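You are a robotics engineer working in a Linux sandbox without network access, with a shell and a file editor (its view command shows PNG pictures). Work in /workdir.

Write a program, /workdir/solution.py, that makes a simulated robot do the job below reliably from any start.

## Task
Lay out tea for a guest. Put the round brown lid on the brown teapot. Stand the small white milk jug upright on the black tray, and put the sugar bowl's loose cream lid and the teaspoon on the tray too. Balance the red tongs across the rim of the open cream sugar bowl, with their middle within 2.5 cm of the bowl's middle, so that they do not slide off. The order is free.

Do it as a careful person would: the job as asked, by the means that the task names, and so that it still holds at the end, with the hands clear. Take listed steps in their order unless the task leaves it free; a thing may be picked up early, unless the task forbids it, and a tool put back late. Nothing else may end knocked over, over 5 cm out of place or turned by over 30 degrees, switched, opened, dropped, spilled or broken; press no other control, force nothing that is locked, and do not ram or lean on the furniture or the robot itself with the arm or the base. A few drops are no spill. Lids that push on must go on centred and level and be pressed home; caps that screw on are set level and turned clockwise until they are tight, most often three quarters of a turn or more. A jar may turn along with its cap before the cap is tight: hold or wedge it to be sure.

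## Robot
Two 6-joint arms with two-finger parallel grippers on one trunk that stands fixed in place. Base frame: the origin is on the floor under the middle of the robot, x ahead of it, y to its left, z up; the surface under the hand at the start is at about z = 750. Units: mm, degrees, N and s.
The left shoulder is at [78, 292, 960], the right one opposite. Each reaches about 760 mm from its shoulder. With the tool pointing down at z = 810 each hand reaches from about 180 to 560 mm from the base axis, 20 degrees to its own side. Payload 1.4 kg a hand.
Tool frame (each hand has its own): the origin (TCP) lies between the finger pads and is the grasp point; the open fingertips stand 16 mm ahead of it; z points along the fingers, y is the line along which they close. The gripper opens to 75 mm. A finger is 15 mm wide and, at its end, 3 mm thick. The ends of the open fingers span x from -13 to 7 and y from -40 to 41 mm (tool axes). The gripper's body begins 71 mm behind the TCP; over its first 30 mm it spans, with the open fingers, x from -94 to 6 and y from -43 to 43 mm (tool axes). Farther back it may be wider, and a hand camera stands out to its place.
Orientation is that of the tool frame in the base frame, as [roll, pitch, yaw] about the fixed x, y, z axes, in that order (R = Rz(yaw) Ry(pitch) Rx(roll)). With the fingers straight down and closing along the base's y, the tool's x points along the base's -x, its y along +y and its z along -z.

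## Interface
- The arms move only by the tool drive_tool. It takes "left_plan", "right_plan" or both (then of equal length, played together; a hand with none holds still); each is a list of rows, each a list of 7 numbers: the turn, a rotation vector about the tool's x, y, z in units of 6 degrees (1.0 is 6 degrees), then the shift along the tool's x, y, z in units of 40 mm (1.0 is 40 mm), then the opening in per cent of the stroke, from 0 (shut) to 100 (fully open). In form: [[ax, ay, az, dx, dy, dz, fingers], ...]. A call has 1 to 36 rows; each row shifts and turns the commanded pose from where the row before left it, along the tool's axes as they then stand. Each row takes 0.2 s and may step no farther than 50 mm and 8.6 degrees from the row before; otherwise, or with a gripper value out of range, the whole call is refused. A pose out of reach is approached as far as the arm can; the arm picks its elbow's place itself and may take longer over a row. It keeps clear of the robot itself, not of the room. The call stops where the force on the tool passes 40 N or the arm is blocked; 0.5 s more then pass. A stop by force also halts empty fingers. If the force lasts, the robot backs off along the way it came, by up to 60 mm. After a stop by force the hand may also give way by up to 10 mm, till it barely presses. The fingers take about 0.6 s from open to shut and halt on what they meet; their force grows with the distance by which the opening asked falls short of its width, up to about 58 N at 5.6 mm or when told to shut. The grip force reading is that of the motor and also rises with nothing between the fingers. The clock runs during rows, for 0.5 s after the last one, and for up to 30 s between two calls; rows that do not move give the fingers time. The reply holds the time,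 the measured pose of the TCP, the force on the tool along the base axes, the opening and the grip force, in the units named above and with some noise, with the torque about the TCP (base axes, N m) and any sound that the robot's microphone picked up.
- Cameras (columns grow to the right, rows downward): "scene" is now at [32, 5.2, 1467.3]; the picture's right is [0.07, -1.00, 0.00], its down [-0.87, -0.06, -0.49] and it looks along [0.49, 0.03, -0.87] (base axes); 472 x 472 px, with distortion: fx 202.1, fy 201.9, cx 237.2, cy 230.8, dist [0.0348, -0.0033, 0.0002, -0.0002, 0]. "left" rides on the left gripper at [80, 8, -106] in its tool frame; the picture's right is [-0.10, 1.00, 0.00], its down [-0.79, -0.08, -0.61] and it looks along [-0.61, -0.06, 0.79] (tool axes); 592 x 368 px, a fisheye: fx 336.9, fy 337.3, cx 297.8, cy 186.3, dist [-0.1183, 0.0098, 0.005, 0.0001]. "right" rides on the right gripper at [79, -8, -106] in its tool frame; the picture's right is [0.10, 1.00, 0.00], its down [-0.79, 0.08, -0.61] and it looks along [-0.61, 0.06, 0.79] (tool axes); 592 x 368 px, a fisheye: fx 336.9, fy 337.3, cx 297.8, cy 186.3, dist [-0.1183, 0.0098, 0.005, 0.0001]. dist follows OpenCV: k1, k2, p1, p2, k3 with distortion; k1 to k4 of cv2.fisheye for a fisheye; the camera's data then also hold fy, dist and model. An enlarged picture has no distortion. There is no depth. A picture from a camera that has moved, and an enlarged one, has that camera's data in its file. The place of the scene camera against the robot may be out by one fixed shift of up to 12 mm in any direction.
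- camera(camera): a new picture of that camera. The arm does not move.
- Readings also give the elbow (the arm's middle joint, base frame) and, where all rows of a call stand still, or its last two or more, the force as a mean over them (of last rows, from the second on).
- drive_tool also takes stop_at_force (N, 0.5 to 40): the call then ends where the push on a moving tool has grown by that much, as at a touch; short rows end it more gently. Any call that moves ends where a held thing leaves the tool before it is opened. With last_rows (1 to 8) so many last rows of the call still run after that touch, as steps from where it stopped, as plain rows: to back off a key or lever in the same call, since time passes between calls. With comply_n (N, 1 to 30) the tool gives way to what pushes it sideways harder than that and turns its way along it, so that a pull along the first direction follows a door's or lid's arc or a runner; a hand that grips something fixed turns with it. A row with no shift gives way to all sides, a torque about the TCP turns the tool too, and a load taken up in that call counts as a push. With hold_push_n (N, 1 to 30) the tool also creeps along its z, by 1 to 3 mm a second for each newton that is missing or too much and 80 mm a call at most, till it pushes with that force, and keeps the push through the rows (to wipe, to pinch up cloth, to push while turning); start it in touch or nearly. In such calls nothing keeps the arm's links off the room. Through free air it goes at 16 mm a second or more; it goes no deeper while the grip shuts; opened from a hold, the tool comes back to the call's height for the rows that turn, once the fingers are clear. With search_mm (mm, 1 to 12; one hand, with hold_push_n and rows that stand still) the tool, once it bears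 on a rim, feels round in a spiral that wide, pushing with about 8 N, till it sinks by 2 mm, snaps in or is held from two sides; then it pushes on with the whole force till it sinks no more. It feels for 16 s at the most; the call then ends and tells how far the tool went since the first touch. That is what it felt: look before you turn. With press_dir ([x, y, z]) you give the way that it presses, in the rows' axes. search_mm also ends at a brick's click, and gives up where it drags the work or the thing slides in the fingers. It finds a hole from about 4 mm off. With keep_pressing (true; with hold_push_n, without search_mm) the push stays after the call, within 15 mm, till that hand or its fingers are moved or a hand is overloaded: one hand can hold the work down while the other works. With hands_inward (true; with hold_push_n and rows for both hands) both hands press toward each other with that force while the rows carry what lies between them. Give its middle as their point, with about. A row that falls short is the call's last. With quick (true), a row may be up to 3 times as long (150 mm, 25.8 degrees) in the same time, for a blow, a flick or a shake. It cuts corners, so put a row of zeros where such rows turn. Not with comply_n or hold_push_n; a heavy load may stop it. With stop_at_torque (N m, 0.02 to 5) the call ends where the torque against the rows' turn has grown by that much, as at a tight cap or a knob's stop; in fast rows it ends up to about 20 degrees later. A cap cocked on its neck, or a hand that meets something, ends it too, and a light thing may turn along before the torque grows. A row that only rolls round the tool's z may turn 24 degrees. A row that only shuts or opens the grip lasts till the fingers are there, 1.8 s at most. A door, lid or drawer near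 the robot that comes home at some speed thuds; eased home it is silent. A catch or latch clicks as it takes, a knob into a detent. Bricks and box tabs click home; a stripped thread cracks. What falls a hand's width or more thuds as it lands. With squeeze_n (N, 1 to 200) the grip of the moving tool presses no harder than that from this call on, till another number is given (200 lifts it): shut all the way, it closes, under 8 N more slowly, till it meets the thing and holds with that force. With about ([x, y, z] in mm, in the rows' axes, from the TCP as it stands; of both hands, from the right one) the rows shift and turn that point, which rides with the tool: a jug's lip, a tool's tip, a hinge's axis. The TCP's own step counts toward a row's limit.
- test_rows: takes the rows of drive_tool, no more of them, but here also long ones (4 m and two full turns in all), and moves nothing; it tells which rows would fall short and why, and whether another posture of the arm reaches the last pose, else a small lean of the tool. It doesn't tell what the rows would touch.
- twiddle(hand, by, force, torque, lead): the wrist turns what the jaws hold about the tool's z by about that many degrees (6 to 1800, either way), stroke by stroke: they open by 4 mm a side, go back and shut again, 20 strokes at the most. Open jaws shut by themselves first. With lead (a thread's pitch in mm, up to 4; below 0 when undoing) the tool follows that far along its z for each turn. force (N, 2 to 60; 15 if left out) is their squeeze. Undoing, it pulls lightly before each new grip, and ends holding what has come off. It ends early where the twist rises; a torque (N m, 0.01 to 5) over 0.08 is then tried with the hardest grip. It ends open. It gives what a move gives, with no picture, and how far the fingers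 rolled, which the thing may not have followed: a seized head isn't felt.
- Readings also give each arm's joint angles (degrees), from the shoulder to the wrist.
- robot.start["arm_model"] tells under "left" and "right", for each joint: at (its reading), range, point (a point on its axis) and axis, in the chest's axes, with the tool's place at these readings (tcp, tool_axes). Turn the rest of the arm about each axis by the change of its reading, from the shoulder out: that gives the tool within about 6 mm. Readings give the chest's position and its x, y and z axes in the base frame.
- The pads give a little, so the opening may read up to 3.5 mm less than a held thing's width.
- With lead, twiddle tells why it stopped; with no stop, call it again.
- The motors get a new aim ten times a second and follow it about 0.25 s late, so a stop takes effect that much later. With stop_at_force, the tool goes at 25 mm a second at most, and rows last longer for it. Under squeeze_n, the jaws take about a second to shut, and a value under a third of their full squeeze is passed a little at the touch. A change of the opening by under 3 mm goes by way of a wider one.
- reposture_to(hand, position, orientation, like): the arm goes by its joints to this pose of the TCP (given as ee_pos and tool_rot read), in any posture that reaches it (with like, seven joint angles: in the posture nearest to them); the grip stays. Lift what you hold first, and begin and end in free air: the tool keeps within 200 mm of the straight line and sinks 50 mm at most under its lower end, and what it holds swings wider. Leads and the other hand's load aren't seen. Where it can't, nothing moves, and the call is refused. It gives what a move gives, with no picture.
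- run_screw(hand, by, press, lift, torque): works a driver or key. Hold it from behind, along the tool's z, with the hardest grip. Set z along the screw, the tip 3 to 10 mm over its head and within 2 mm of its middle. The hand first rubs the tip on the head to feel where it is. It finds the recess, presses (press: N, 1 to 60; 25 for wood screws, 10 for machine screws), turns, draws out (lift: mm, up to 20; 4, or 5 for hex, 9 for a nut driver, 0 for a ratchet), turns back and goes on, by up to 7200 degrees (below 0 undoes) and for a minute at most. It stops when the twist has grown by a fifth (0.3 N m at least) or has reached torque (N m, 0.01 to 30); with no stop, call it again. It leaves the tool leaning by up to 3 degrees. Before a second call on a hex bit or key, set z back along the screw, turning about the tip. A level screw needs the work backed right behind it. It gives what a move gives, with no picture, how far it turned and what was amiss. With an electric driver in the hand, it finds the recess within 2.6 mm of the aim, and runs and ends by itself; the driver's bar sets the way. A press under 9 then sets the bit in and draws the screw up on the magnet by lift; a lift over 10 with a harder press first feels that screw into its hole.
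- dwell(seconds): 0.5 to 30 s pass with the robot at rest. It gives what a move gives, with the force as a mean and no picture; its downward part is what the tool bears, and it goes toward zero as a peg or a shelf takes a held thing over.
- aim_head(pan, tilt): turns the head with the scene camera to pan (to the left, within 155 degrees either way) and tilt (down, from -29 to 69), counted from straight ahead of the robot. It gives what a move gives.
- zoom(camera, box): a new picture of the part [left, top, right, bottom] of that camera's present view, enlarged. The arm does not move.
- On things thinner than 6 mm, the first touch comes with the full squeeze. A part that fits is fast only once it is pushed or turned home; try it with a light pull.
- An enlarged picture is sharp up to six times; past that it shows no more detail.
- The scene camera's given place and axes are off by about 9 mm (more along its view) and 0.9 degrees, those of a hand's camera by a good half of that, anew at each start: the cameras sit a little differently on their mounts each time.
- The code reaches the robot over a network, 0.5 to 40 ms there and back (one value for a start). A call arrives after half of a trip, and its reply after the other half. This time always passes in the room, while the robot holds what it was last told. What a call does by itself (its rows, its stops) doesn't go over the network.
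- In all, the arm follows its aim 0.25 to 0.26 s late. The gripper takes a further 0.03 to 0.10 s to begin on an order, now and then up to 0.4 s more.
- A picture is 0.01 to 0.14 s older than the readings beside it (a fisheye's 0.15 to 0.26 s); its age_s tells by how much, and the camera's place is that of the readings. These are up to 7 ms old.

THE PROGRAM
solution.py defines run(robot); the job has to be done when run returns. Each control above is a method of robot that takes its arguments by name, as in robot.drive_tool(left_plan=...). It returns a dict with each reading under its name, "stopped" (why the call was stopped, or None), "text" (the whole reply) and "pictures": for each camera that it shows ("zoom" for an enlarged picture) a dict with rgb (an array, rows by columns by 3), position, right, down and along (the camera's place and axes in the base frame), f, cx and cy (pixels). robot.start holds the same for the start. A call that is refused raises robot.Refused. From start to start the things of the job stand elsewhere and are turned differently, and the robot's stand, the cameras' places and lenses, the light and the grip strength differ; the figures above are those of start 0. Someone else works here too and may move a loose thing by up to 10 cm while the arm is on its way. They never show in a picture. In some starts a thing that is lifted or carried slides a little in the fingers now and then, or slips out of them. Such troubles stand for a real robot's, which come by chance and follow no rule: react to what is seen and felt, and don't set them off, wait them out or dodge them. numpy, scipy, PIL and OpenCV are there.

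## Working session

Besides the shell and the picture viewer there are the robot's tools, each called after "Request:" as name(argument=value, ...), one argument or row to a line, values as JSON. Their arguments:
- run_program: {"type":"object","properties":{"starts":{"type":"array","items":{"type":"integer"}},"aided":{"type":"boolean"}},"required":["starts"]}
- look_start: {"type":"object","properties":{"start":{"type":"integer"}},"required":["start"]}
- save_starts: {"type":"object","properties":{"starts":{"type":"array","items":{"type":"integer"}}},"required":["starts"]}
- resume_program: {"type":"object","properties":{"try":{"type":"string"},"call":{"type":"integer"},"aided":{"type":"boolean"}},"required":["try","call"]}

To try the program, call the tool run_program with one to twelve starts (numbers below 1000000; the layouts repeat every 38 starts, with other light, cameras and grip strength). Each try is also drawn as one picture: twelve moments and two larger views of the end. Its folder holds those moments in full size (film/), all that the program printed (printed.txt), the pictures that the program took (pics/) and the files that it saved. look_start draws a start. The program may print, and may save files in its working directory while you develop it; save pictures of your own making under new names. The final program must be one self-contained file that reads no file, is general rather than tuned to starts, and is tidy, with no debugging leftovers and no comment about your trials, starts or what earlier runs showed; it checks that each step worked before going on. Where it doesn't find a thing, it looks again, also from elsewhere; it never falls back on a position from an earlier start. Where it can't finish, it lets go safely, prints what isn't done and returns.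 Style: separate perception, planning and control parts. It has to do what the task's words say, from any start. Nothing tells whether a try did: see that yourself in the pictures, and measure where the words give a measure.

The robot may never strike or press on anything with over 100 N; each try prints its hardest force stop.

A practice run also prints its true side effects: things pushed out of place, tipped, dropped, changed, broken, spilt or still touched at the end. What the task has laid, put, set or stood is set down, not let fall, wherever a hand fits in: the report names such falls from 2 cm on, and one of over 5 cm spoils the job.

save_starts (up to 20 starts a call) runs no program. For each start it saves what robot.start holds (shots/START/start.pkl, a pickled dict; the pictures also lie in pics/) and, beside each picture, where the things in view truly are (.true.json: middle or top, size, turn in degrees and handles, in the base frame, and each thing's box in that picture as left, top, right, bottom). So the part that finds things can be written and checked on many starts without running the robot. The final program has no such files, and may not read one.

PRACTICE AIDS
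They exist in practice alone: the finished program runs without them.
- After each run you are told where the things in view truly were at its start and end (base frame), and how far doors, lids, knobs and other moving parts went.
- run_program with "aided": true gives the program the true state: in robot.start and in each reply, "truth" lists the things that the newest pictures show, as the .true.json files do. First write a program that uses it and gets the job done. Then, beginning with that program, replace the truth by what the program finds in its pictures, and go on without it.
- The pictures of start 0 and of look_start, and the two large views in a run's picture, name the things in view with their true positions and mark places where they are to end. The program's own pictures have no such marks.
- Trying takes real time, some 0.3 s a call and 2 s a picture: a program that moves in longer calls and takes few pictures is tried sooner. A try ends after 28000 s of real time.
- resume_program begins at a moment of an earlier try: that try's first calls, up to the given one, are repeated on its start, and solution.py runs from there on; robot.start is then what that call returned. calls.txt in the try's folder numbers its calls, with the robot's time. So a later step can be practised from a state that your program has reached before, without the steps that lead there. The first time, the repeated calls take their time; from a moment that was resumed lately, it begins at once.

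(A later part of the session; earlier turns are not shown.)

```bash
cd /workdir; cat parts/e_scene.py parts/e_hand.py
```

```text
# ---- The whole desk ----

# The height at which each thing that may stand on the tray shows best.
SEEN_AT = {JUG: 98.6, BOWL_LID: 8.0, POT_LID: 8.0, SPOON: 8.0, TONGS: 17.0}


def at_level(view, name, pose, z):
    """The pose of a thing seen at `pose` if it truly stands at height z."""
    x, y, _ = view.at_height(view.project(pose.apply(SEEN_AT[name] * UP)), z + SEEN_AT[name])[0]
    return Pose(vec(x, y, z), pose.R)


def still_at(plan, name, guess, reach=12, before=()):
    """The pose of a round thing that a plan view shows near a guess, or None."""
    seen = guess and sight_close(plan, name, guess, reach, 0.0, 0.0, before)
    return standing(*seen.pose.p) if seen and seen.support > 0.55 else None


def find_teapot(plan, known):
    """The teapot's pose and whether its lid is on it; the pose is None if it isn't found."""
    if pose := find_round(plan, TEAPOT):
        return pose, False
    blobs = peaks(blur(plan.layer('brown'), 25), 2, 90)
    guesses = [standing(*plan.at_height(pixel, DESK + 55)[0, :2]) for pixel in blobs]
    for guess in filter(None, [known] + guesses):
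        lid = lid_on(guess)
        pose = still_at(plan, POT_LID, lid, 20) or still_at(plan, TEAPOT, guess, 20, [(POT_LID, lid)])
        if pose and has_colour(plan, POT_LID, lid_on(teapot := standing(*pose.p[:2])), 8):
            return teapot, True
    return None, False


def desk_outline(plan):
    """The convex outline, in pixels, of the largest desk-coloured patch of a plan view."""
    grey = (np.abs(plan.layer('red')) < 0.12) & (np.abs(plan.layer('blue')) < 0.2)
    plain = cv2.erode((plan.valid & grey & (plan.layer('light') > -0.45)).astype(np.uint8), np.ones((7, 7)))
    patches = cv2.findContours(plain, cv2.RETR_EXTERNAL, cv2.CHAIN_APPROX_SIMPLE)[0]
    return cv2.convexHull(max(patches, key=cv2.contourArea, default=np.zeros((1, 1, 2), np.int32)))


def find_spoon(plan, things, known, doubts, least):
    """The likeliest spoon that scores at least `least`, or None.

    It lies on the desk or the tray, clear of the other things, with like ground on both sides. The place
    where it last was speaks for it; the places in `doubts`, which a close look has shown empty, against it.
    """
    others, desk, best = obstacles(things, TRAY), desk_outline(plan), None
    found = STENCILS[SPOON].search(plan, DESK, np.arange(0, 360, 5.0), count=10)
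    if known:
        found.append(STENCILS[SPOON].refine(plan, at_level(plan, SPOON, known, DESK), 20, 12))
    for pose, score in found:
        ground = [np.nan_to_num(plan.values('light', pose.apply(line((-60, y, 0), (10, y, 0), 15)))) for y in (-10, 10)]
        score -= 0.3 * min(abs(np.median(ground[0] - ground[1])), 1)
        score += 0.15 * bool(known and span(pose.p - known.p) < 25)
        score -= 0.2 * sum(span(pose.p - place) < 25 for place in doubts)
        lies = (cv2.pointPolygonTest(desk, plan.project(pose.p).tolist(), True) > 8
                or (TRAY in things and on_tray(things[TRAY], pose.p)))
        if score > least and lies and clearance(pose.apply(line((-60, 0, 0), (60, 0, 0), 13)), others) > -2:
            best, least = pose, score
    dbg('  spoon', least)
    return best


def rest_spoon(plan, pose, tray):
    """The pose of a spoon that was found as if it lay on the desk, though it may lie on the tray or over its rim."""
    found = []
    for balance in (-5.5, 25.5):
        guess = pose
        for reach in (16, 6):
            guess, score = STENCILS[SPOON].refine(plan, spoon_at_rest(guess, tray, balance), reach, 8)
        found.append((score, guess))
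    return max(found, key=lambda item: item[0])[1]


def find_tray(plan, known):
    """The likeliest tray, or None; the place where it last was speaks for it."""
    found = [(score + 0.15 * bool(known and span(pose.p - known.p) < 25), pose)
             for pose, score in STENCILS[TRAY].search(plan, DESK, np.arange(0, 180, 4.0), shrink=4)]
    score, pose = max(found, key=lambda item: item[0])
    return pose if score > 0.55 else None


def find_tongs(plan, things):
    pose, score = STENCILS[TONGS].search(plan, DESK, np.arange(0, 360, 7.5))[0]
    if score < 0.35:
        return None
    raised = at_level(plan, TONGS, pose, DESK + TONGS_SEAT)
    if BOWL in things and span(raised.p - things[BOWL].p) < 55:
        pose, score = STENCILS[TONGS].refine(plan, raised, 12, 5)
    dbg('  tongs', score)
    return pose


def read_desk(plan, known, doubts, least):
    """The poses of all things of the job that a plan view shows; `known` tells where they last were."""
    things, plain = {}, plan.without('scarlet')
    if tray := find_tray(plan, known.get(TRAY)):
        things[TRAY] = tray
    for name in (BOWL, JUG, BOWL_LID):
        others = [pose for other, pose in things.items() if pose and other != TRAY]
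        things[name] = still_at(plain, name, known.get(name)) or find_round(plain, name, others)
    things[TEAPOT], covered = find_teapot(plan, known.get(TEAPOT))
    things[POT_LID] = lid_on(things[TEAPOT]) if covered else find_round(plan, POT_LID)
    things = {name: pose for name, pose in things.items() if pose}
    for name in YAW_STENCILS.keys() & things.keys():
        things[name] = standing(*things[name].p, find_yaw(plan, name, things[name].p))
    if tongs := find_tongs(plan, things):
        things[TONGS] = tongs
    if spoon := find_spoon(plan, things, known.get(SPOON), doubts, least):
        things[SPOON] = rest_spoon(plan, spoon, tray) if tray else spoon
    for name in (SEEN_AT.keys() - {SPOON}) & things.keys():
        if tray and things[name].p[2] < TRAY_FLOOR and on_tray(tray, things[name].p):
            things[name] = at_level(plan, name, things[name], TRAY_FLOOR)
    return things


def bare_places(plan):
    """Places on the near part of the desk round which a plan view shows nothing but the desk."""
    places = block(np.arange(300, 541, 30), np.arange(-150, 301, 30), [DESK])
    patch = np.r_[25 * ROUND[::6], 50 * ROUND[::3], 75 * ROUND[::2]] + places[:, None]
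    limits = {'light': 0.6, 'red': 0.12, 'blue': 0.2}
    odd = sum(np.abs(plan.values(layer, patch)) > limit for layer, limit in limits.items())
    return places[(odd > 0).mean(1) < 0.05]


# ---- Close looks ----

def sight_tipped(view, name, place, reach):
    """A lid that may lie askew, as on the edge of the teapot's opening or on another thing."""
    guesses = [standing(*place)] + [Pose(place + 4 * UP, turn(16 * axis)) for axis in ROUND[::9]]
    return max((sight_close(view, name, guess, reach, 4.0, 4.0) for guess in guesses), key=lambda seen: seen.support)


def close_plan(view, name, guess):
    """A hand view of a flat thing, redrawn as if from above."""
    x, y, z = guess.p
    plan = plan_view([view], view.pose.p, (x - 130, x + 130), (y - 130, y + 130), z=z + SEEN_AT[name])
    plan.valid = cv2.erode(plan.valid.astype(np.uint8), np.ones((5, 5))) > 0
    return plan


def locate(view, name, things, reach, before=()):
    """The pose of a thing within about `reach` mm of its known place in a hand view, or None."""
    guess = things[name]
    if support_of(name, guess.p[2]) == TEAPOT:
        seen = sight_tipped(view, name, lid_on(things[TEAPOT]).p, 12)
        return seen.pose if seen.support > 0.35 else None
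    if name in RIMS:
        view = view.without('scarlet')
        seen = sight_close(view, name, guess, reach, 4.0, 0.5, before)
        pose = guess.shifted(rim_centre(name, seen.pose) - rim_centre(name, guess))
        dbg('  locate', name, seen.support, pose.p - guess.p, seen.pose.R[:2, 2])
        if name in LIDS and seen.support < 0.7:
            tipped = sight_tipped(view, name, guess.p, reach)
            dbg('  tipped', tipped.support, tipped.pose.p - guess.p, tipped.pose.R[:2, 2])
            if tipped.support > max(seen.support + 0.12, 0.55):
                return tipped.pose
        return pose if seen.support > 0.45 else None
    swing = reach / (7 if lies_flat(guess) else 3)
    pose, score = STENCILS[name].refine(close_plan(view, name, guess), guess, reach, swing)
    dbg('  locate', name, score, pose.p - guess.p, wrap(bearing(pose.R[:, 0]) - bearing(guess.R[:, 0])))
    return pose if score > (0.4 if name == SPOON else 0.3) else None


def tongs_on_side(view, guess):
    """The pose of the tongs if a hand view shows them standing on one arm, or else None."""
    pose, score = TONGS_ON_SIDE.refine(close_plan(view, TONGS, guess), guess, 30, 10)
    dbg('  on side', score)
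    return pose if score > 0.5 else None


def grazing_error(tool):
    """How much nearer the teapot's opening seems than it is, where a flat hand sees it nearly edge on."""
    return 7 * ramp(np.degrees(np.arcsin(-tool.R[2, 0])), 46, 61)


def lid_is_seated(view, teapot):
    """Whether a hand view shows the lid level and, across the line of sight, where it sits on the teapot."""
    lid = sight_tipped(view, POT_LID, lid_on(teapot).p, 12)
    pot = sight_close(view, TEAPOT, teapot, 10, 3.0, 0.5, [(POT_LID, lid.pose)])
    centre = rim_centre(POT_LID, lid.pose)
    off = np.cross(centre - rim_centre(POT_LID, lid_on(pot.pose)), unit(centre - view.pose.p))
    tilt = np.degrees(np.arccos(lid.pose.R[2, 2]))
    dbg('  check lid', lid.support, tilt, pot.support, np.linalg.norm(off))
    return bool(lid.support > 0.35 and tilt < 5 and np.linalg.norm(off) < 7)


def tray_is_at(view, tray, place, before):
    """Whether the tray's sides near a place are where expected, as far as the things in `before` leave them in view."""
    brightness = blur(view.rgb.mean(2), 2)
    for outward in heading(vec(0, 90, 180, 270)):
        edge = (outward + np.linspace(-0.8, 0.8, 17)[:, None] * np.cross(UP, outward)) * [*TRAY_HALF, 0]
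        probes = tray.apply(edge + vec(-20 * outward + 10 * UP, 20 * outward, 20 * outward + 20 * UP)[:, None])
        pixels = view.project(probes)
        shown = view.shows(pixels).all(0) & (span(tray.apply(edge) - place) < 150)
        shown &= clearance(probes[1][:, None], ROBOT_BASE) > 15
        for other in before:
            shown &= ~hidden_by(*other, view.pose.p, probes.reshape(-1, 3), 4.0).reshape(3, -1).any(0)
        inside, *outside = sample(brightness, pixels)[:, shown]
        dbg('  tray', shown.sum(), np.sum(np.max(outside, 0) > 1.5 * inside + 8))
        if shown.sum() > 4 and np.mean(np.max(outside, 0) > 1.5 * inside + 8) < 0.3:
            return False
    return True


# ---- Things in the hand; views and poses are in tool axes ----

def pivoted(held, angle):
    """A held thing's pose once it has turned between the pads."""
    R = turn([0, angle, 0])
    return Pose(PAD - R @ PAD, R) @ held


def round_in_hand(view, name, held):
    """How a round thing sits in the hand now, turned or slid down; as before if the view doesn't tell.

    The jug's rim shows nearly edge on and says little about its tilt, so it takes more to believe that it has turned.
    """
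    reach, rise, caution = (6, 2.0, 0.02) if name == JUG else (10, 5.0, 0.005)
    slides, leans = ((0, 7, 14, 21), [0.5]) if name == JUG else ([0], (0.5, 5.0))
    rated = [(agreement(view, name, held)[0] + 0.04, held)]
    for angle, slide, lean in zip(*combinations(np.arange(-24, 25, 8), slides, leans)):
        seen = sight_close(view, name, pivoted(held.shifted(-slide * held.R[:, 2]), angle), reach, rise, lean)
        if seen.support > 0.45:
            rated.append((seen.support - caution * seen.pose.angle_to(held) - 0.005 * slide, seen.pose))
    rating, pose = max(rated, key=lambda item: item[0])
    dbg('  held', rating, pose.apply(GRIPS[name].point), 'tilt', rotvec_of(pose.R @ held.R.T))
    return pose


def tongs_in_hand(view, first, held):
    """How the squeezed tongs sit in the hand now, given the view and their pose from when they were grasped."""
    def red_along(view, pose):
        pixels = view.project(pose.apply(strip))
        red = sample(view.layer('red, not brown'), pixels).max(0)
        return np.where(pixels[..., 1].min(0) > 0, red, np.nan)

    def slid(angle, x, z):
        return pivoted(held, angle).shifted(vec(x, 0, z))

    strip = block(np.arange(-120, 121, 1.5), np.arange(-12, 13, 2), [18]).reshape(13, -1, 3)
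    red, best = red_along(first, held), np.zeros(3)
    for step in (3, 1):
        slides = best + step * block(np.arange(-12, 13), np.arange(-4, 5), np.arange(-2, 4))
        misfits = vec(*[np.nanmean((red_along(view, slid(*slide)) - red) ** 2) for slide in slides])
        best = slides[np.argmin(misfits + slides**2 @ [2e-5, 1e-4, 2e-4])]
    dbg('  held', best, misfits.min())
    return slid(*best)


# ---- The gripper in its own camera ----

def hide_gripper(view, mount, gap):
    """Mark the fingers, the gripper's body and the lens's dark corners as not valid in a hand view."""
    own = view.seen_from(mount)
    height, width = view.valid.shape
    mask = np.zeros((height, width), np.uint8)
    body = np.concatenate([line((x, -70, -62), (x, 70, -62), 9) for x in (7, -94)])
    for part in (finger_points(gap, -1), finger_points(gap, 1), body):
        cv2.fillConvexPoly(mask, cv2.convexHull(np.round(own.project(part)).astype(np.int32)), 1)
    u, v = np.meshgrid(np.arange(width), np.arange(height))
    view.valid = (cv2.dilate(mask, np.ones((7, 7))) == 0) & (np.hypot(u - view.centre[0], v - view.centre[1]) < 315)


def find_mount(views, mount):
    """The camera's place in tool axes, from where the open fingertips show in several of its pictures."""
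    brightest = np.max([view.rgb.mean(2) for view in views], 0)
    own = views[0].seen_from(mount)
    across, offsets = [], []
    for apex in FINGER_APEXES:
        corner = own.project(apex) - 36
        grid = corner + np.stack(np.meshgrid(np.arange(0, 72, 0.25), np.arange(0, 84, 0.25)), -1)
        patch = sample(brightest, grid)
        dark = patch < (np.percentile(patch, 4) + np.percentile(patch, 70)) / 2
        labels = cv2.connectedComponents(dark.astype(np.uint8))[1]
        finger = labels == np.argmax(np.bincount(labels[-1][dark[-1]], minlength=2))
        top = np.argmax(finger.any(1))
        ray = own.rays(vec(grid[top:top + 4][finger[top:top + 4]][:, 0].mean(), grid[top, 0, 1]))[0]
        across.append(np.eye(3) - np.outer(ray, ray))
        offsets.append(across[-1] @ apex)
    place = np.linalg.lstsq(np.concatenate(across), np.concatenate(offsets), rcond=None)[0]
    miss = np.linalg.norm(np.concatenate(across) @ place - np.concatenate(offsets))
    return Pose(place, mount.R) if miss < 2.0 and np.linalg.norm(place - mount.p) < 28 else None
```

```bash
cd /workdir; cat parts/h_control.py
```

```text
# ======================================================================================
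# Control
# ======================================================================================

class Setback(Exception):
    """A step did not go as planned; the desk is to be looked at afresh."""


class Hindrance(Setback):
    """A hand did not get where it was sent."""


class Motors:
    """Turns paths into drive rows and keeps track of what each hand was last told; poses are motor readings."""

    def __init__(self, robot):
        self.robot = robot
        self.state = robot.start
        self.aim = {hand: self.reading(hand) for hand in HANDS}
        self.opening = dict.fromkeys(HANDS, FULL_GAP)

    def reading(self, hand):
        R = Rotation.from_euler('xyz', self.state[hand + '_tool_rot'], degrees=True).as_matrix()
        return Pose(vec(*self.state[hand + '_ee_pos']), R)

    def gap(self, hand):
        return self.state[hand + '_finger_gap']

    def give(self, hand):
        """How far the hand is from its command."""
        return self.reading(hand).p - self.aim[hand].p

    def row(self, change, opening):
        return [*(rotvec_of(change.R) / 6).tolist(), *(change.p / 40).tolist(), 100 * min(opening / FULL_GAP, 1.0)]

    def rows(self, hand, path, step):
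        rows, now = [], self.aim[hand]
        for goal in path:
            count = max(np.linalg.norm(goal.p - now.p) / step, now.angle_to(goal) / min(7.5, step / 3), 1)
            for left in range(int(np.ceil(count)), 0, -1):
                after = now.toward(goal, 1 / left)
                rows.append(self.row(now.inverse() @ after, self.opening[hand]))
                now = after
        return rows

    def drive(self, paths, step=40.0, **options):
        """Move hands through poses, at most `step` mm a row. True if nothing cut the move short."""
        plans = {hand: self.rows(hand, path, step) for hand, path in paths.items()}
        length = max(map(len, plans.values()))
        for hand, rows in plans.items():
            rows += [self.row(STILL, self.opening[hand])] * (length - len(rows))
        for first in range(0, length, 36):
            self.state = self.robot.drive_tool(**{hand + '_plan': rows[first:first + 36]
                                                  for hand, rows in plans.items()}, **options)
            if self.state['stopped'] or 'short by' in self.state['text']:
                dbg('      stop:', self.state['stopped'] or self.state['text'][self.state['text'].index('short by') - 100:][:250])
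                self.aim.update({hand: self.reading(hand) for hand in paths})
                return False
        self.aim.update({hand: path[-1] for hand, path in paths.items()})
        return True

    def shut(self, hand, force):
        self.opening[hand] = 0.0
        self.drive({hand: [self.aim[hand]]}, squeeze_n=force)

    def open(self, hand, gap):
        """Open the fingers gently, so that a springy thing doesn't jump."""
        gaps = np.r_[np.linspace(self.gap(hand) + 4, gap, 5), gap]
        self.opening[hand] = gap
        self.state = self.robot.drive_tool(**{hand + '_plan': [self.row(STILL, float(g)) for g in gaps]})

    def wait(self):
        self.state = self.robot.dwell(seconds=0.5)


# How far friction alone may hold a sinking hand above its command.
FREE_GIVE = 12.0
PARKED = {'left': Pose(vec(220, 480, 1000), pointing(45, 0)), 'right': Pose(vec(220, -480, 1000), pointing(-45, 0))}


class Arm:
    """One arm, moved in true coordinates. `load` names the thing it holds, and `held` is its pose in tool axes."""

    def __init__(self, motors, hand):
        self.motors, self.hand = motors, hand
        self.model = ArmModel(hand)
        self.load = self.held = None

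    def where(self):
        return self.model.true(self.motors.reading(self.hand))

    def drive(self, path, step, **options):
        whole = self.motors.drive({self.hand: path}, step, **options)
        self.check_load()
        return whole

    def check_load(self):
        if self.load:
            name, (least, most) = self.load, GRIPS[self.load].held
            if not least < self.motors.gap(self.hand) < most:
                self.load = None
                raise Setback('the fingers do not hold the %s' % name)

    def follow(self, path, step):
        """Move through poses, allowing for as much sag as the arm has now."""
        sag = max(-self.motors.give(self.hand)[2], 0) * bool(self.load)
        if not self.drive([self.model.reading_for(pose).shifted(sag * UP) for pose in path], step):
            raise Hindrance('the %s arm was stopped' % self.hand)

    def swing(self, reading):
        """Go round the shoulder to a pose, high above the things."""
        p, R = sweep(self.hand, self.motors.aim[self.hand], reading, 0, 7)
        self.drive([Pose(*pose) for pose in zip(p[1:], R[1:])], 40)

    def travel(self, goal, things):
        """Move the empty hand to a place over a pose; where its reach allows, higher than anything may stand."""
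        for solids in (np.r_[obstacles(things), ANYWHERE], obstacles(things)):
            if way := route(self.hand, self.where(), goal, hand_points(FULL_GAP), solids, 35):
                return self.follow(way[1][:-1:2], 45)
        raise Hindrance('there is no way for the %s hand' % self.hand)

    def withdraw(self, things):
        try:
            self.travel(self.model.true(PARKED[self.hand]), things)
        except Hindrance:
            now = self.motors.reading(self.hand)
            inward = unit(level(SHOULDERS[self.hand] - now.p))
            self.drive([now.shifted(max(950 - now.p[2], 0) * (UP + 0.4 * inward))], 20)
            self.swing(PARKED[self.hand])

    def nudge(self, want, down, gain=0.7):
        """One small step down that also steers towards a reading. Returns how far the hand sank."""
        now, aim = self.motors.reading(self.hand), self.motors.aim[self.hand]
        dbg('    nudge', want.p - now.p, now.p - aim.p, down, self.motors.state[self.hand + '_wrist_force'])
        twist = turn(0.7 * gain * rotvec_of(want.R @ now.R.T))
        step = Pose(aim.p + gain * level(want.p - now.p) - down * UP, twist @ aim.R)
        if span(aim.p - now.p) > 25 or not self.drive([step], 15):
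            raise Hindrance('the %s hand met something' % self.hand)
        return now.p[2] - self.motors.reading(self.hand).p[2]

    def approach(self, goal, tolerance, step):
        """Get over a pose and to its height in small steps, making up for the joints' give as it shows.

        The joints are soft, so a touch shows as the hand falling behind its command.
        """
        want, behind = self.model.reading_for(goal), -6.0
        if not within_reach(self.hand, want):
            raise Hindrance('the %s hand does not reach that far' % self.hand)
        for _ in range(30):
            miss = self.motors.reading(self.hand).p - want.p
            stuck = behind > 11 and self.motors.give(self.hand)[2] > FREE_GIVE
            if stuck or (span(miss) < tolerance and -3 < miss[2] < 1.5 * tolerance):
                break
            down = np.clip(0.8 * miss[2], -step, step * (span(miss) < 2 * tolerance + 1))
            sunk = self.nudge(want, down)
            behind = 0.0 if sunk > down / 2 > 1 else behind + down - sunk
        if np.linalg.norm(self.motors.reading(self.hand).p - want.p) > 2 * tolerance + 5:
            raise Hindrance('the %s hand could not get there' % self.hand)

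    def creep(self, goal, step=4.0, deepest=18.0):
        """Lower the hand, steered over a pose, till it bears lightly on something. Returns its height over the pose.

        Friction too holds the hand back for a moment, so it has to fall further behind where no touch is expected.
        """
        want, behind = self.model.reading_for(goal), -6.0
        for _ in range(80):
            above, give = self.motors.reading(self.hand).p[2] - want.p[2], self.motors.give(self.hand)
            touches = behind > 4 if above < 5 else behind > 9 and give[2] > FREE_GIVE
            if touches or span(give) > 16 or above < -deepest:
                break
            sunk = self.nudge(want, step, 0.7 * (behind < 4))
            behind = 0.0 if sunk > step / 2 else behind + step - sunk
        return self.where().p[2] - goal.p[2]

    def relax(self):
        """Stop pressing, without moving."""
        now, aim = self.motors.reading(self.hand), self.motors.aim[self.hand]
        self.drive([Pose(vec(*now.p[:2], max(aim.p[2], now.p[2])), aim.R)], 15)

    def slide(self, by):
        """Shift the hand sideways as far as that takes no force to speak of."""
        self.relax()
        want = self.motors.reading(self.hand).shifted(by)
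        for _ in range(4):
            self.nudge(want, 0)

    def rise(self, by):
        """Go straight up: steered at first, while the joints' friction turns round and things are still near."""
        goal = self.where().shifted(by * UP)
        with suppress(Hindrance):
            self.approach(self.where().shifted(min(by, 24) * UP), 4, 7)
        self.drive([self.motors.aim[self.hand].shifted(max(goal.p[2] - self.where().p[2], 0) * UP)], 15)

    def grasp(self, name, pose):
        self.held = gripped(name, self.where(), pose)
        self.motors.shut(self.hand, 30)
        dbg('gap', self.motors.gap(self.hand))
        self.load = name
        self.check_load()

    def let_go(self):
        self.relax()
        gap, self.load = GRIPS[self.load].gap, None
        self.motors.open(self.hand, gap)


# Middles and half widths of the enlarged pictures that cover the desk.
TILES = [(310, y, 215) for y in (-390, -90, 210, 510)] + [(640, y, 225) for y in (-300, 0, 280, 540)]
DESK_AREA = (178, 900), (-560, 720)


class Cameras:
    """Takes pictures and turns them into views from where the cameras truly are."""

    def __init__(self, robot, motors):
        self.robot, self.motors = robot, motors
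        self.head = np.zeros(6)
        self.mounts = {hand: motors.reading(hand).inverse() @ View(robot.start['pictures'][hand]).pose
                       for hand in HANDS}

    def desk(self):
        """A plan view of the whole desk from the head."""
        whole = View(self.robot.camera(camera='scene')['pictures']['scene'])
        views, size = [whole], vec(*whole.rgb.shape[1::-1])
        for x, y, half in TILES:
            half *= whole.focal[0] / np.linalg.norm(vec(x, y, DESK) - whole.pose.p)
            middle = np.clip(whole.project(vec(x, y, DESK)), half + 1, size - half - 1)
            box = np.r_[middle - half, middle + half].tolist()
            views.append(View(self.robot.zoom(camera='scene', box=box)['pictures']['zoom']))
            match_exposure(views[-1], whole)
        camera = corrected(whole.pose, self.head)
        return plan_view([view.seen_from(camera) for view in views], camera.p, *DESK_AREA)

    def raw_look(self, hand):
        self.motors.wait()
        return Look(hand, self.motors.reading(hand), View(self.robot.camera(camera=hand)['pictures'][hand]))

    def look(self, arm):
        look = self.raw_look(arm.hand)
        hide_gripper(look.view, arm.model.mount, self.motors.gap(arm.hand))
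        return look.view.seen_from(arm.model.camera(look.reading))


def in_tool_axes(view, arm):
    return view.seen_from(arm.where().inverse() @ view.pose)
```

```bash
cd /workdir; cat parts/g_plan.py parts/a_head.py
```

```text
# ======================================================================================
# Planning
# ======================================================================================

HOVER = 45.0
JOINT_RANGE = np.array([(-110, 110), (-88, 118), (14, 175), (-88, 88), (-88, 88), (-118, 118)], float)


@dataclass(frozen=True)
class Grip:
    """How to take a thing: the point between the pads, the opening to come with, and the width when held."""
    point: tuple
    gap: float
    held: tuple
    best_pitch: float
    across: bool = False
    skews: tuple = (0,)
    slides: tuple = (0,)


GRIPS = {
    POT_LID: Grip((0, 0, 33), 50, (12, 22), 32),
    BOWL_LID: Grip((0, 0, 30), 50, (12, 22), 25),
    JUG: Grip((0, 0, 78), 75, (52, 68), 25),
    SPOON: Grip((-4, 0, 8), 36, (1, 11), 10, True, (-20, -10, 0, 10, 20), (-45, -30, -15, 0, 8)),
    TONGS: Grip((-2, 0, 14), 60, (8, 42), 10, True, (-8, 0, 8), (-55, -38, -20, -10, 0, 8)),
}


def placed(points, p, R):
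    return np.einsum('...ij,nj->...ni', R, points) + p[..., None, :]


def strain(hand, p, R, reserve=5.0):
    """A cost that grows as poses near the limits of the arm, and is infinite within `reserve` mm or degrees of them."""
    joints, spare = joints_for(hand, p, R)
    margin = np.minimum(joints - JOINT_RANGE[:, 0], JOINT_RANGE[:, 1] - joints).min(-1)
    cost = 3 * ramp(spare, 22, 4) + 3 * ramp(margin, 18, 6) + (joints[..., 4] / 45) ** 2 + (joints[..., 5] / 90) ** 2
    return np.where(np.minimum(spare, margin) > reserve, cost, np.inf)


def within_reach(hand, pose):
    return joints_for(hand, pose.p, pose.R)[1] > 0


def crowding(gaps):
    return np.where(gaps > 3, 12 * ramp(gaps, 24, 3) ** 2, np.inf)


def reach_costs(hand, p, R):
    """The strain of coming straight down to each pose."""
    return np.maximum(strain(hand, p, R), strain(hand, p + HOVER * UP, R))


def hand_costs(name, p, R, support, things, load=np.zeros((0, 3))):
    """The cost of the open hand's nearness to the desk and the things, with the points of its load."""
    body = hand_points(GRIPS[name].gap)
    upper = placed(body[body[:, 2] < -15], p, R)
    costs = crowding(clearance(placed(np.r_[body, load], p, R), obstacles(things, name, support)))
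    costs += crowding(upper[:, body[body[:, 2] < -15, 2] < -30, 2].min(-1) - DESK)
    return costs + crowding(clearance(upper, solids_of(support, things[support]))) if support in things else costs


def grasps(name, things):
    """All ways to take a thing as (cost, hand, tool pose), cheapest first."""
    grip, pose, found = GRIPS[name], things[name], []
    own_yaw, support = bearing(pose.R[:, 0]), support_of(name, pose.p[2])
    for hand in HANDS:
        if grip.across:
            skew, pitch, along, flip = combinations(grip.skews, np.arange(-30, 61, 5), grip.slides, (0, 180))
            yaw, costs = own_yaw + flip + skew, (skew / 12) ** 2 + (along / 20) ** 2
        else:
            swing, pitch, along, costs = combinations(np.arange(-90, 91, 10), np.arange(10, 66, 5), [0], [0])
            yaw = bearing(pose.p - SHOULDERS[hand]) + swing
        R = pointing(yaw, pitch)
        p = pose.apply(grip.point + along[:, None] * [1, 0, 0]) - R @ PAD
        costs = costs + ((pitch - grip.best_pitch) / 20) ** 2 + reach_costs(hand, p, R)
        if name == JUG:
            costs[np.abs(np.sin(np.radians(yaw - own_yaw))) > 0.8] = np.inf
        p, R, costs = (a[np.isfinite(costs)] for a in (p, R, costs))
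        costs += hand_costs(name, p, R, support, things)
        if name == JUG:
            gaps = clearance(placed(hand_points(grip.held[1]), p, R), solids_of(JUG, pose, JUG_HANDLE_AND_SPOUT))
            costs += crowding(gaps + 2) / 2
        found += [(costs[i], hand, Pose(p[i], R[i])) for i in np.flatnonzero(np.isfinite(costs))]
    return sorted(found, key=lambda item: item[0])


def gripped(name, tool, pose):
    """Where a thing sits in the tool's axes once the fingers have centred it and turned a long one along them."""
    if GRIPS[name].across:
        pad, spin = tool.apply(PAD), yawed(wrap(2 * (bearing(tool.R[:, 1]) - 90 - bearing(pose.R[:, 0]))) / 2)
        pose = Pose(pad + spin @ (pose.p - pad), spin @ pose.R)
    held = tool.inverse() @ pose
    return held.shifted(vec(0, -held.apply(GRIPS[name].point)[1], 0))


def moved_along(grasp, name, old, new):
    """The same grasp for a thing that is at `new` instead of `old`."""
    point, spin = GRIPS[name].point, yawed(bearing(new.R[:, 0]) - bearing(old.R[:, 0]))
    return Pose(new.apply(point) + spin @ (grasp.p - old.apply(point)), spin @ grasp.R)


@dataclass
class Seats:
    """Places where a point of a thing may be set down, what each costs, and how far the thing may lean back there."""
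    places: np.ndarray
    costs: np.ndarray
    point: np.ndarray = field(default_factory=lambda: np.zeros(3))
    leans: np.ndarray = 0.0


GOALS = {POT_LID: TEAPOT, BOWL_LID: TRAY, SPOON: TRAY, JUG: TRAY, TONGS: BOWL}
TRAY_PLACES = {JUG: vec(25, -90, 0), BOWL_LID: vec(-30, 110, 0), SPOON: vec(0, 15, 0)}
HANDY_PLACE = vec(420, 0, DESK)
# A flatter hand reaches farther, so the lid may come to a far teapot with its near edge down.
LID_LEANS = vec(0, 9)


def final_seats(name, things):
    goal = things[GOALS[name]]
    if name == POT_LID:
        raised = RIMS[POT_LID][0].radius * np.sin(np.radians(LID_LEANS))
        return Seats(lid_on(goal).p + raised[:, None] * UP, 1.6 * LID_LEANS, leans=LID_LEANS)
    if name == TONGS:
        return Seats(goal.p[None] + TONGS_SEAT * UP, np.zeros(1), TONGS_MIDDLE)
    places = goal.apply(block(np.arange(-120, 121, 20), np.arange(-72, 73, 18), [TRAY_FLOOR - DESK]))
    return Seats(places, (span(places - goal.p - TRAY_PLACES[name]) / 90) ** 2)


def handy_seats(bare):
    """Places on the bare desk, best where both hands reach with ease."""
    return Seats(bare, (span(bare - HANDY_PLACE) / 70) ** 2)


def placings(name, hand, held, seats, things):
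    """Ways to set down a thing that sits at `held` in the tool's axes, as (cost, its pose), cheapest first."""
    places, upright = seats.places, held.R.T
    swings = np.arange(-90, 91, 10.0 if len(places) < 10 else 22.5)
    yaws = bearing(places - SHOULDERS[hand])[:, None] + swings
    angles = np.c_[yaws.ravel(), -np.repeat(seats.leans + np.zeros(len(places)), len(swings))]
    R = Rotation.from_euler('ZY', angles, degrees=True).as_matrix() @ yawed(90 - bearing(upright[:, 1])) @ upright
    p = np.repeat(places, len(swings), 0) - R @ held.apply(seats.point)
    costs = np.repeat(seats.costs, len(swings)) + reach_costs(hand, p, R)
    order = np.argsort(costs)[:min(250, np.isfinite(costs).sum())]
    p, R, costs = p[order], R[order], costs[order]
    costs += hand_costs(name, p, R, support_of(name, places[0, 2]), things, held.apply(underside(name)))
    return [(costs[i], Pose(p[i], R[i]) @ held) for i in np.argsort(costs) if np.isfinite(costs[i])]


def sweep(hand, start, goal, bulge, count):
    """Poses from start to goal round the shoulder, bulging outward by so many mm; the wrist stays unwound."""
    ends = []
    for pose in (start, goal):
        arm, yaw = pose.p - SHOULDERS[hand], bearing(pose.R[:, 1]) - 90
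        ends.append(np.r_[bearing(arm), span(arm), pose.p[2], wrap(yaw - bearing(arm))])
    share = np.linspace(0, 1, count)
    angle, radius, z, yaw = (ends[0] + share[:, None] * (ends[1] - ends[0])).T
    p = level(SHOULDERS[hand]) + (radius + bulge * np.sin(np.pi * share))[:, None] * heading(angle) + z[:, None] * UP
    first, last = (yawed(-end[0] - end[3]) @ pose.R for end, pose in zip(ends, (start, goal)))
    tilts = Rotation.from_rotvec(share[:, None] * rotvec_of(last @ first.T), degrees=True).as_matrix() @ first
    return p, Rotation.from_euler('z', (angle + yaw)[:, None], degrees=True).as_matrix() @ tilts


def route(hand, start, goal, body, solids, margin):
    """The lowest way between two poses that keeps `margin` above everything: (cost, poses), or None."""
    ways = []
    for bulge in (0, -50, 50, -110, -180):
        p, R = sweep(hand, start, goal, bulge, 25)
        beside, above = beside_and_above(placed(body, p, R), solids)
        leeway = np.minimum(span(p - start.p), span(p - goal.p))[:, None, None] / 2 + 4
        lift = np.where(beside < np.minimum(margin, leeway), margin - above, 0).max((1, 2)).clip(0)
        run = np.r_[0, np.cumsum(span(np.diff(p, axis=0)) + 2)]
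        lift = (lift - np.maximum(np.abs(run - run[:, None]) - 15, 0)).max(1)
        p = p + lift[:, None] * UP
        cost = (run[-1] + np.trapezoid(lift, run) / 15) / 250
        if np.isfinite(strain(hand, p, R, 10.0 if bulge > 0 else 1.0)[int(lift[0] < 10):]).all():
            ways.append((cost, [Pose(*pose) for pose in zip(p, R)] + [goal]))
    return min(ways, key=lambda way: way[0], default=None)


@dataclass
class Move:
    """Take a thing with one hand at `grasp` and set it down on one of the seats."""
    cost: float
    name: str
    hand: str
    grasp: Pose
    seats: Seats
    goal: Pose
    final: bool = True


LIFT = 28.0


def plan_carry(name, hand, start, held, seats, things):
    """The cheapest way to bring a held thing over a seat: (cost, the thing's pose there, tool poses), or None."""
    body = np.r_[hand_points(GRIPS[name].held[1]), held.apply(underside(name))]
    for cost, goal in placings(name, hand, held, seats, things)[:4]:
        if way := route(hand, start, (goal @ held.inverse()).shifted(LIFT * UP), body, obstacles(things, name), 20):
            return cost + way[0], goal, way[1]
    return None


def plan_move(name, seats, things, failed):
    """The cheapest move of a thing to one of the seats, or None; grasps like those of failed moves cost more."""
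    def with_failures(cost, hand, grasp):
        return cost + 3 * sum(move.name == name and move.grasp.angle_to(grasp) < 12 for move in failed), hand, grasp

    best, tried = None, set()
    for cost, hand, grasp in sorted((with_failures(*item) for item in grasps(name, things)), key=lambda item: item[0]):
        held = gripped(name, grasp, things[name])
        kind = (hand, round(grasp.R[2, 2], 2)) + (() if name in LIDS else (round(held.R[1, 0] * 2), held.R[0, 0] > 0))
        if best and cost + 1.5 > best.cost:
            break
        if kind not in tried and (carry := plan_carry(name, hand, grasp.shifted(LIFT * UP), held, seats, things)):
            if not best or cost + carry[0] < best.cost:
                best = Move(cost + carry[0], name, hand, grasp, seats, carry[1])
        tried.add(kind)
    return best


def choose_move(todo, things, bare, failed):
    """The first easy move, or else the easiest; a thing that can't well go straight to its goal is first put handy."""
    moves = []
    for name in todo:
        if move := plan_move(name, final_seats(name, things), things, failed):
            moves.append(move)
            if move.cost < 9:
                return move
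    for name in todo:
        if move := len(bare) and plan_move(name, handy_seats(bare), things, failed):
            if then := plan_move(name, final_seats(name, things), {**things, name: move.goal}, failed):
                moves.append(replace(move, cost=max(move.cost, then.cost) + 3, final=False))
    return min(moves, key=lambda move: move.cost, default=None)


def plan_tipping(grasp, pose, things):
    """Tool poses that straddle the upper arm of tongs on their side and push it over to where there is more room."""
    start = Pose(pose.apply(vec(5, 0, 34)) - grasp.R @ PAD, grasp.R)
    pushes = np.outer([45, -45], pose.R[:, 1])
    room = clearance(start.apply(hand_points(GRIPS[TONGS].gap)) + pushes[:, None], obstacles(things, TONGS))
    return [start.shifted(share * pushes[room.argmax()]) for share in np.linspace(0, 1, 4)] if room.max() > 3 else []


def is_done(name, things):
    """Whether a thing is where the job wants it."""
    if name not in things or GOALS[name] not in things:
        return False
    pose, goal = things[name], things[GOALS[name]]
    if GOALS[name] == TRAY:
        return on_tray(goal, pose.apply(underside(name) * (0.8 if name == SPOON else 0.6)))
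    middle = pose.apply(TONGS_MIDDLE) if name == TONGS else pose.p
    return bool(support_of(name, pose.p[2])) and span(middle - goal.p) < 16


def first_look_pose(name, hand, grasp, things):
    """A pose over a grasp from which to check the thing; a little farther back where there is room, to see more."""
    over = grasp.shifted((HOVER + 10 * (name == JUG)) * UP)
    back = over.shifted(-30 * ramp(grasp.R[2, 0], -0.3, -0.6) * unit(level(grasp.R[:, 2])))
    room = clearance(back.apply(hand_points(GRIPS[name].gap)), obstacles(things)) > 22
    return back if room and np.isfinite(strain(hand, back.p, back.R)) else over


def look_pose(hand, mount, style, things):
    """The pose of a style (pitch, swing, height) from which a hand's camera has most rims in clear view."""
    pitch, swing, z = style
    rims = np.array([rim_centre(name, pose) for name, pose in things.items()])
    best = None
    for angle in np.arange(-45, 56, 5.0) * (1 if hand == 'right' else -1):
        for radius in range(300, 561, 20):
            pose = Pose(level(SHOULDERS[hand]) + radius * heading(angle) + z * UP, pointing(angle + swing, pitch))
            seen = (pose @ mount).local(rims)
            distance = np.linalg.norm(seen, axis=1)
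            u, v = np.degrees(np.arctan2(seen[:, :2].T, seen[:, 2]))
            clear = np.maximum(ramp(v, 2, -6), ramp(np.abs(u), 14, 6) * ramp(v, 20, 12))
            score = (clear * ramp(v, -32, -22) * ramp(np.abs(u), 52, 40) * ramp(distance, 600, 300)).sum()
            score -= 0.2 * strain(hand, pose.p, pose.R)
            if best is None or score > best[0]:
                best = score, pose
    return best[1]
"""Lay out tea for a guest with a two-armed robot.

The head camera finds the things on the desk, and the hand cameras guide each grasp and each setting down.
The parts of this file are geometry, models, perception, calibration, planning, control and the job itself.
Lengths are in mm and angles in degrees, in the robot's base frame unless stated.
"""
import copy
from collections import Counter
from contextlib import suppress
from dataclasses import dataclass, field, replace

import cv2
import numpy as np
from scipy.interpolate import CubicSpline
from scipy.spatial.transform import Rotation

# ======================================================================================
# Geometry
# ======================================================================================

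HANDS = ('left', 'right')
DESK = 750.0
UP = np.array([0.0, 0.0, 1.0])


def vec(*values):
    return np.array(values, float)


def turn(rotvec):
    """Rotation matrix of a rotation vector in degrees."""
    return cv2.Rodrigues(np.radians(np.asarray(rotvec, float)))[0]


def rotvec_of(matrix):
    return np.degrees(Rotation.from_matrix(matrix).as_rotvec())


def yawed(angle):
    return turn([0.0, 0.0, angle])


def heading(angle):
    """Level unit vector(s) at the given yaw."""
    a = np.radians(angle)
    return np.stack([np.cos(a), np.sin(a), 0 * a], -1)


def bearing(v):
    return np.degrees(np.arctan2(v[..., 1], v[..., 0]))


def wrap(angle):
    return (angle + 180.0) % 360.0 - 180.0


def level(v):
    return np.asarray(v, float) * [1.0, 1.0, 0.0]


def span(v):
    """Level length of vector(s)."""
    return np.hypot(v[..., 0], v[..., 1])


def unit(v):
    return v / (np.linalg.norm(v, axis=-1, keepdims=True) + 1e-9)


def ramp(x, zero, one):
    """0 at `zero`, 1 at `one`, straight between them and flat beyond."""
    return np.clip((x - zero) / (one - zero), 0.0, 1.0)


def line(a, b, count):
    return np.linspace(vec(*a), vec(*b), count)


def combinations(*axes):
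    """Every combination of values, as one flat array for each axis."""
    return [a.ravel().astype(float) for a in np.meshgrid(*axes)]


def block(xs, ys, zs):
    """The points of a grid."""
    return np.stack(combinations(xs, ys, zs), -1)


def pointing(yaw, pitch):
    """Tool axes with the fingers `pitch` off straight down towards `yaw`, closing level."""
    yaw, pitch = np.broadcast_arrays(np.radians(yaw), np.radians(pitch))
    cy, sy, cp, sp = np.cos(yaw), np.sin(yaw), np.cos(pitch), np.sin(pitch)
    return np.stack([np.stack([-cp * cy, -cp * sy, -sp], -1),
                     np.stack([-sy, cy, 0 * cy], -1),
                     np.stack([sp * cy, sp * sy, -cp], -1)], -1)


@dataclass
class Pose:
    """A place `p` and axes `R` (as columns)."""
    p: np.ndarray
    R: np.ndarray

    def __matmul__(self, other):
        return Pose(self.p + self.R @ other.p, self.R @ other.R)

    def inverse(self):
        return Pose(-self.R.T @ self.p, self.R.T)

    def apply(self, points):
        return np.asarray(points) @ self.R.T + self.p

    def local(self, points):
        return (np.asarray(points) - self.p) @ self.R

    def shifted(self, by):
        return Pose(self.p + by, self.R)

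    def spun(self, angle):
        """The pose turned about the vertical through its own place."""
        return Pose(self.p, yawed(angle) @ self.R)

    def angle_to(self, other):
        return np.linalg.norm(rotvec_of(self.R.T @ other.R))

    def toward(self, other, share):
        return Pose(self.p + share * (other.p - self.p), turn(share * rotvec_of(other.R @ self.R.T)) @ self.R)


STILL = Pose(np.zeros(3), np.eye(3))
ROUND = heading(np.arange(0.0, 360.0, 5.0))


def standing(x, y, z=DESK, yaw=0.0):
    return Pose(vec(x, y, z), yawed(yaw))
```

```bash
cd /workdir; ls -la /tmp/*.pkl /tmp/F.npy; cat dev/t89.py dev/t91.py; grep -n "def sight_close" -A45 parts/c_rims.py
```

```text
-rw-r--r-- 1 agent agent     23944 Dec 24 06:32 /tmp/F.npy
-rw-r--r-- 1 agent agent    244255 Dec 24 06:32 /tmp/chk0.pkl
-rw-r--r-- 1 agent agent    242125 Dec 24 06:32 /tmp/chk1.pkl
-rw-r--r-- 1 agent agent 337819451 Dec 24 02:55 /tmp/held.pkl
-rw-r--r-- 1 agent agent    635079 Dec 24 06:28 /tmp/held0.pkl
-rw-r--r-- 1 agent agent    634941 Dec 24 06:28 /tmp/held1.pkl
-rw-r--r-- 1 agent agent 199760180 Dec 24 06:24 /tmp/lidchecks.pkl
-rw-r--r-- 1 agent agent 587904922 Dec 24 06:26 /tmp/lidheld.pkl
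-rw-r--r-- 1 agent agent  32283294 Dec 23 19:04 /tmp/lidviews.pkl
-rw-r--r-- 1 agent agent 266369592 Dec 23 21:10 /tmp/plans.pkl
-rw-r--r-- 1 agent agent    126379 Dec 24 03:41 /tmp/routes.pkl
-rw-r--r-- 1 agent agent    104983 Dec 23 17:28 /tmp/rp_011_start1.pkl
-rw-r--r-- 1 agent agent      8198 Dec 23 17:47 /tmp/rp_013_start1.pkl
-rw-r--r-- 1 agent agent     15350 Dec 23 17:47 /tmp/rp_013_start3.pkl
-rw-r--r-- 1 agent agent    112009 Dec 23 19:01 /tmp/rp_015_start1.pkl
-rw-r--r-- 1 agent agent    148143 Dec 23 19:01 /tmp/rp_015_start2.pkl
-rw-r--r-- 1 agent agent    114357 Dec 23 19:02 /tmp/rp_015_start4.pkl
-rw-r--r-- 1 agent agent    131607 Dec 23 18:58 /tmp/rp_016_start2.pkl
-rw-r--r-- 1 agent agent    180840 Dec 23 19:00 /tmp/rp_016_start5.pkl
-rw-r--r-- 1 agent agent    182323 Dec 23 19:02 /tmp/rp_016_start6.pkl
-rw-r--r-- 1 agent agent    192391 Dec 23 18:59 /tmp/rp_016_start7.pkl
-rw-r--r-- 1 agent agent    119050 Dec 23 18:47 /tmp/rp_016_start8.pkl
-rw-r--r-- 1 agent agent    149543 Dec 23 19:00 /tmp/rp_016_start9.pkl
-rw-r--r-- 1 agent agent    103629 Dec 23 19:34 /tmp/rp_018_start15.pkl
-rw-r--r-- 1 agent agent    121002 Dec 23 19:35 /tmp/rp_018_start19.pkl
-rw-r--r-- 1 agent agent    128764 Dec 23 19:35 /tmp/rp_018_start25.pkl
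-rw-r--r-- 1 agent agent    115195 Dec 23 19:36 /tmp/rp_018_start28.pkl
-rw-r--r-- 1 agent agent    142778 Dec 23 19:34 /tmp/rp_018_start5.pkl
-rw-r--r-- 1 agent agent    125384 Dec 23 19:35 /tmp/rp_018_start6.pkl
-rw-r--r-- 1 agent agent     90826 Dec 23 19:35 /tmp/rp_018_start7.pkl
-rw-r--r-- 1 agent agent    119589 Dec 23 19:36 /tmp/rp_018_start8.pkl
-rw-r--r-- 1 agent agent    102363 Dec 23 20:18 /tmp/rp_020_start0.pkl
-rw-r--r-- 1 agent agent    114617 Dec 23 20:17 /tmp/rp_020_start10.pkl
-rw-r--r-- 1 agent agent    113138 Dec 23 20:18 /tmp/rp_020_start11.pkl
-rw-r--r-- 1 agent agent    101769 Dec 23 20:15 /tmp/rp_020_start12.pkl
-rw-r--r-- 1 agent agent    198383 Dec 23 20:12 /tmp/rp_020_start13.pkl
-rw-r--r-- 1 agent agent    176726 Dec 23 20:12 /tmp/rp_020_start3.pkl
-rw-r--r-- 1 agent agent    126903 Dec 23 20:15 /tmp/rp_020_start31.pkl
-rw-r--r-- 1 agent agent    111567 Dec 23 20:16 /tmp/rp_020_start33.pkl
-rw-r--r-- 1 agent agent     92724 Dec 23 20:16 /tmp/rp_020_start34.pkl
-rw-r--r-- 1 agent agent    107211 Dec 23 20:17 /tmp/rp_020_start36.pkl
-rw-r--r-- 1 agent agent  47109479 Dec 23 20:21 /tmp/seat.pkl
-rw-r--r-- 1 agent agent  57562123 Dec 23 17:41 /tmp/sights.pkl
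-rw-r--r-- 1 agent agent     64809 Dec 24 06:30 /tmp/slide0.pkl
-rw-r--r-- 1 agent agent     64812 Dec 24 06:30 /tmp/slide1.pkl
-rw-r--r-- 1 agent agent  39578887 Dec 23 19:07 /tmp/spoonviews.pkl
-rw-r--r-- 1 agent agent 161703230 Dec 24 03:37 /tmp/tongs.pkl
from lib import *
part=int(sys.argv[1]); res=[]
for k,d in enumerate(unpack('lidchecks')):
    if k%2!=part: continue
    v,teapot=d['view'],d['pot']; place=lid_on(teapot).p
    guesses = [standing(*place)] + [Pose(place + 4 * UP, turn(16 * axis)) for axis in ROUND[::9]]
    c=[sight_close(v,POT_LID,g,12,4.,4.) for g in guesses]; lid=max(c,key=lambda s:s.support)
    lev=sight_close(v,POT_LID,guesses[0],12,4.,0.5)
    pot = sight_close(v, TEAPOT, teapot, 10, 3.0, 0.5, [(POT_LID, lid.pose)])
    centre = rim_centre(POT_LID, lid.pose)
    off = np.linalg.norm(np.cross(centre - rim_centre(POT_LID, lid_on(pot.pose)), unit(centre - v.pose.p)))
    pp=lambda s:(s.support,s.pose.p,s.pose.R)
    res.append(dict(k=k,run=d['run'],i=d['i'],el=d['el'],tilt=d['tilt'],z=d['z'],lid=pp(lid),lev=pp(lev),pot=pp(pot),off=off,est=np.degrees(np.arccos(lid.pose.R[2,2])),c=[pp(s) for s in c]))
pickle.dump(res,open('/tmp/chk%d.pkl'%part,'wb'))
from lib import *
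R=sorted(pickle.load(open('/tmp/chk0.pkl','rb'))+pickle.load(open('/tmp/chk1.pkl','rb')),key=lambda r:r['k'])
F=[]
for r,d in zip(R,unpack('lidchecks')):
    v=d['view']; lid=Pose(*r['lid'][1:]); pot=Pose(*r['pot'][1:])
    near=unit(level(v.pose.p-lid.p)); side=np.cross(UP,near)
    n=lid.R[:,2]; toward=np.degrees(np.arcsin(n@near)); sw=np.degrees(np.arcsin(n@side))
    sight=unit(lid.p-v.pose.p); upv=unit(np.cross(side,sight)); upv*=np.sign(upv[2])
    dc=rim_centre(POT_LID,lid)-rim_centre(POT_LID,lid_on(pot))
    kn=lid.apply(34*UP)-lid_on(pot).apply(34*UP)
    # dark gap
    arc=heading(bearing(near)+np.linspace(-55,55,23))
    pts=lid.p+34*arc[None]+np.arange(-6,10,0.7)[:,None,None]*UP
    px=v.project(pts); img=blur(v.layer('light'),1.5); val=np.where(v.shows(px),sample(img,px),np.nan)
    red=np.where(v.shows(px),sample(blur(v.layer('red'),1.5),px),np.nan)
    dark=np.nanmedian(np.nanmedian(val,0)-np.nanmin(val,0)); grey=np.nanmedian(np.nanmedian(red,0)-np.nanmin(red,0))
    F.append((r['k'],r['tilt']>3,r['el'],r['est'],toward,sw,dc@upv,dc@side,dark,grey,r['lid'][0]-r['lev'][0],kn@upv,r['tilt']))
F=np.array(F,float); np.save('/tmp/F.npy',F); S=F[F[:,1]==0]
print('k ask el est toward side up lat dark grey gain knob true')
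print('seated pct'); print(np.nanpercentile(S[:,3:12],[0,3,50,90,97,100],axis=0))
for f in F[(F[:,1]==1)&(F[:,3]<7)]: print(f)
print()
for f in S[S[:,3]>3.3]: print(f)
140:def sight_close(view, name, guess, reach, rise=4.0, lean=0.5, before=()):
141-    """The best sighting of a round thing within `reach` mm of a guess in a hand view."""
142-    steps = np.arange(-reach, reach + 0.1, 2.0)
143-    shifts = block(steps, steps, np.arange(-1.5 * rise, 1.5 * rise + 0.1, 2))
144-    votes = agreement(view, name, guess, before, shifts, 2.0) - 0.016 * (shifts[:, 2] / max(rise, 1)) ** 2
145-    found = []
146-    for _ in range(3):
147-        shift = shifts[votes.argmax()]
148-        votes[np.linalg.norm(shifts - shift, axis=1) < 7] = -1
149-        pose = fit_round(view, name, guess.shifted(shift), rise, lean, True, before).pose
150-        found.append(Sighting(pose, agreement(view, name, pose, before)[0]))
151-    return max(found, key=lambda seen: seen.support)
152-
153-
154-def slopes(view, layer):
155-    """Directions in which a layer falls, as two images of at most unit length."""
156-    key = 'slopes ' + layer
157-    if key not in view.layers:
158-        dy, dx = np.gradient(blur(view.layer(layer), 1.2))
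159-        length = np.hypot(dx, dy) + 0.012
160-        view.layers[key] = np.stack([-dx, -dy]) / length * view.valid
161-    return view.layers[key]
162-
163-
164-def rim_votes(view, name, pose, reach=None):
165-    """How well the rim fits, from -1 to 1, when shifted by whole pixels; the middle is the unshifted rim.
166-
167-    With no `reach` the result is as large as the picture and holds the fit of a rim centred on each pixel.
168-    """
169-    votes = 0.0
170-    for ring in RIMS[name]:
171-        pixels, normals = outline(view, ring, pose)
172-        middle = np.round(view.project(pose.apply(ring.height * UP))).astype(int)
173-        offsets = np.clip(np.round(pixels).astype(int) - middle, -300, 300)
174-        half = np.abs(offsets).max()
175-        for image, weights in zip(slopes(view, ring.layer), normals.T):
176-            kernel = np.zeros((2 * half + 1,) * 2, np.float32)
177-            np.add.at(kernel, (offsets[:, 1] + half, offsets[:, 0] + half), weights / len(ROUND) / len(RIMS[name]))
178-            if reach is None:
179-                votes = votes + cv2.filter2D(image, -1, kernel, borderType=cv2.BORDER_CONSTANT)
180-            else:
181-                size = 2 * (reach + half) + 1
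182-                shift = np.float32([[1, 0, reach + half - middle[0]], [0, 1, reach + half - middle[1]]])
183-                votes = votes + cv2.matchTemplate(cv2.warpAffine(image, shift, (size, size)), kernel, cv2.TM_CCORR)
184-    return votes
185-
```

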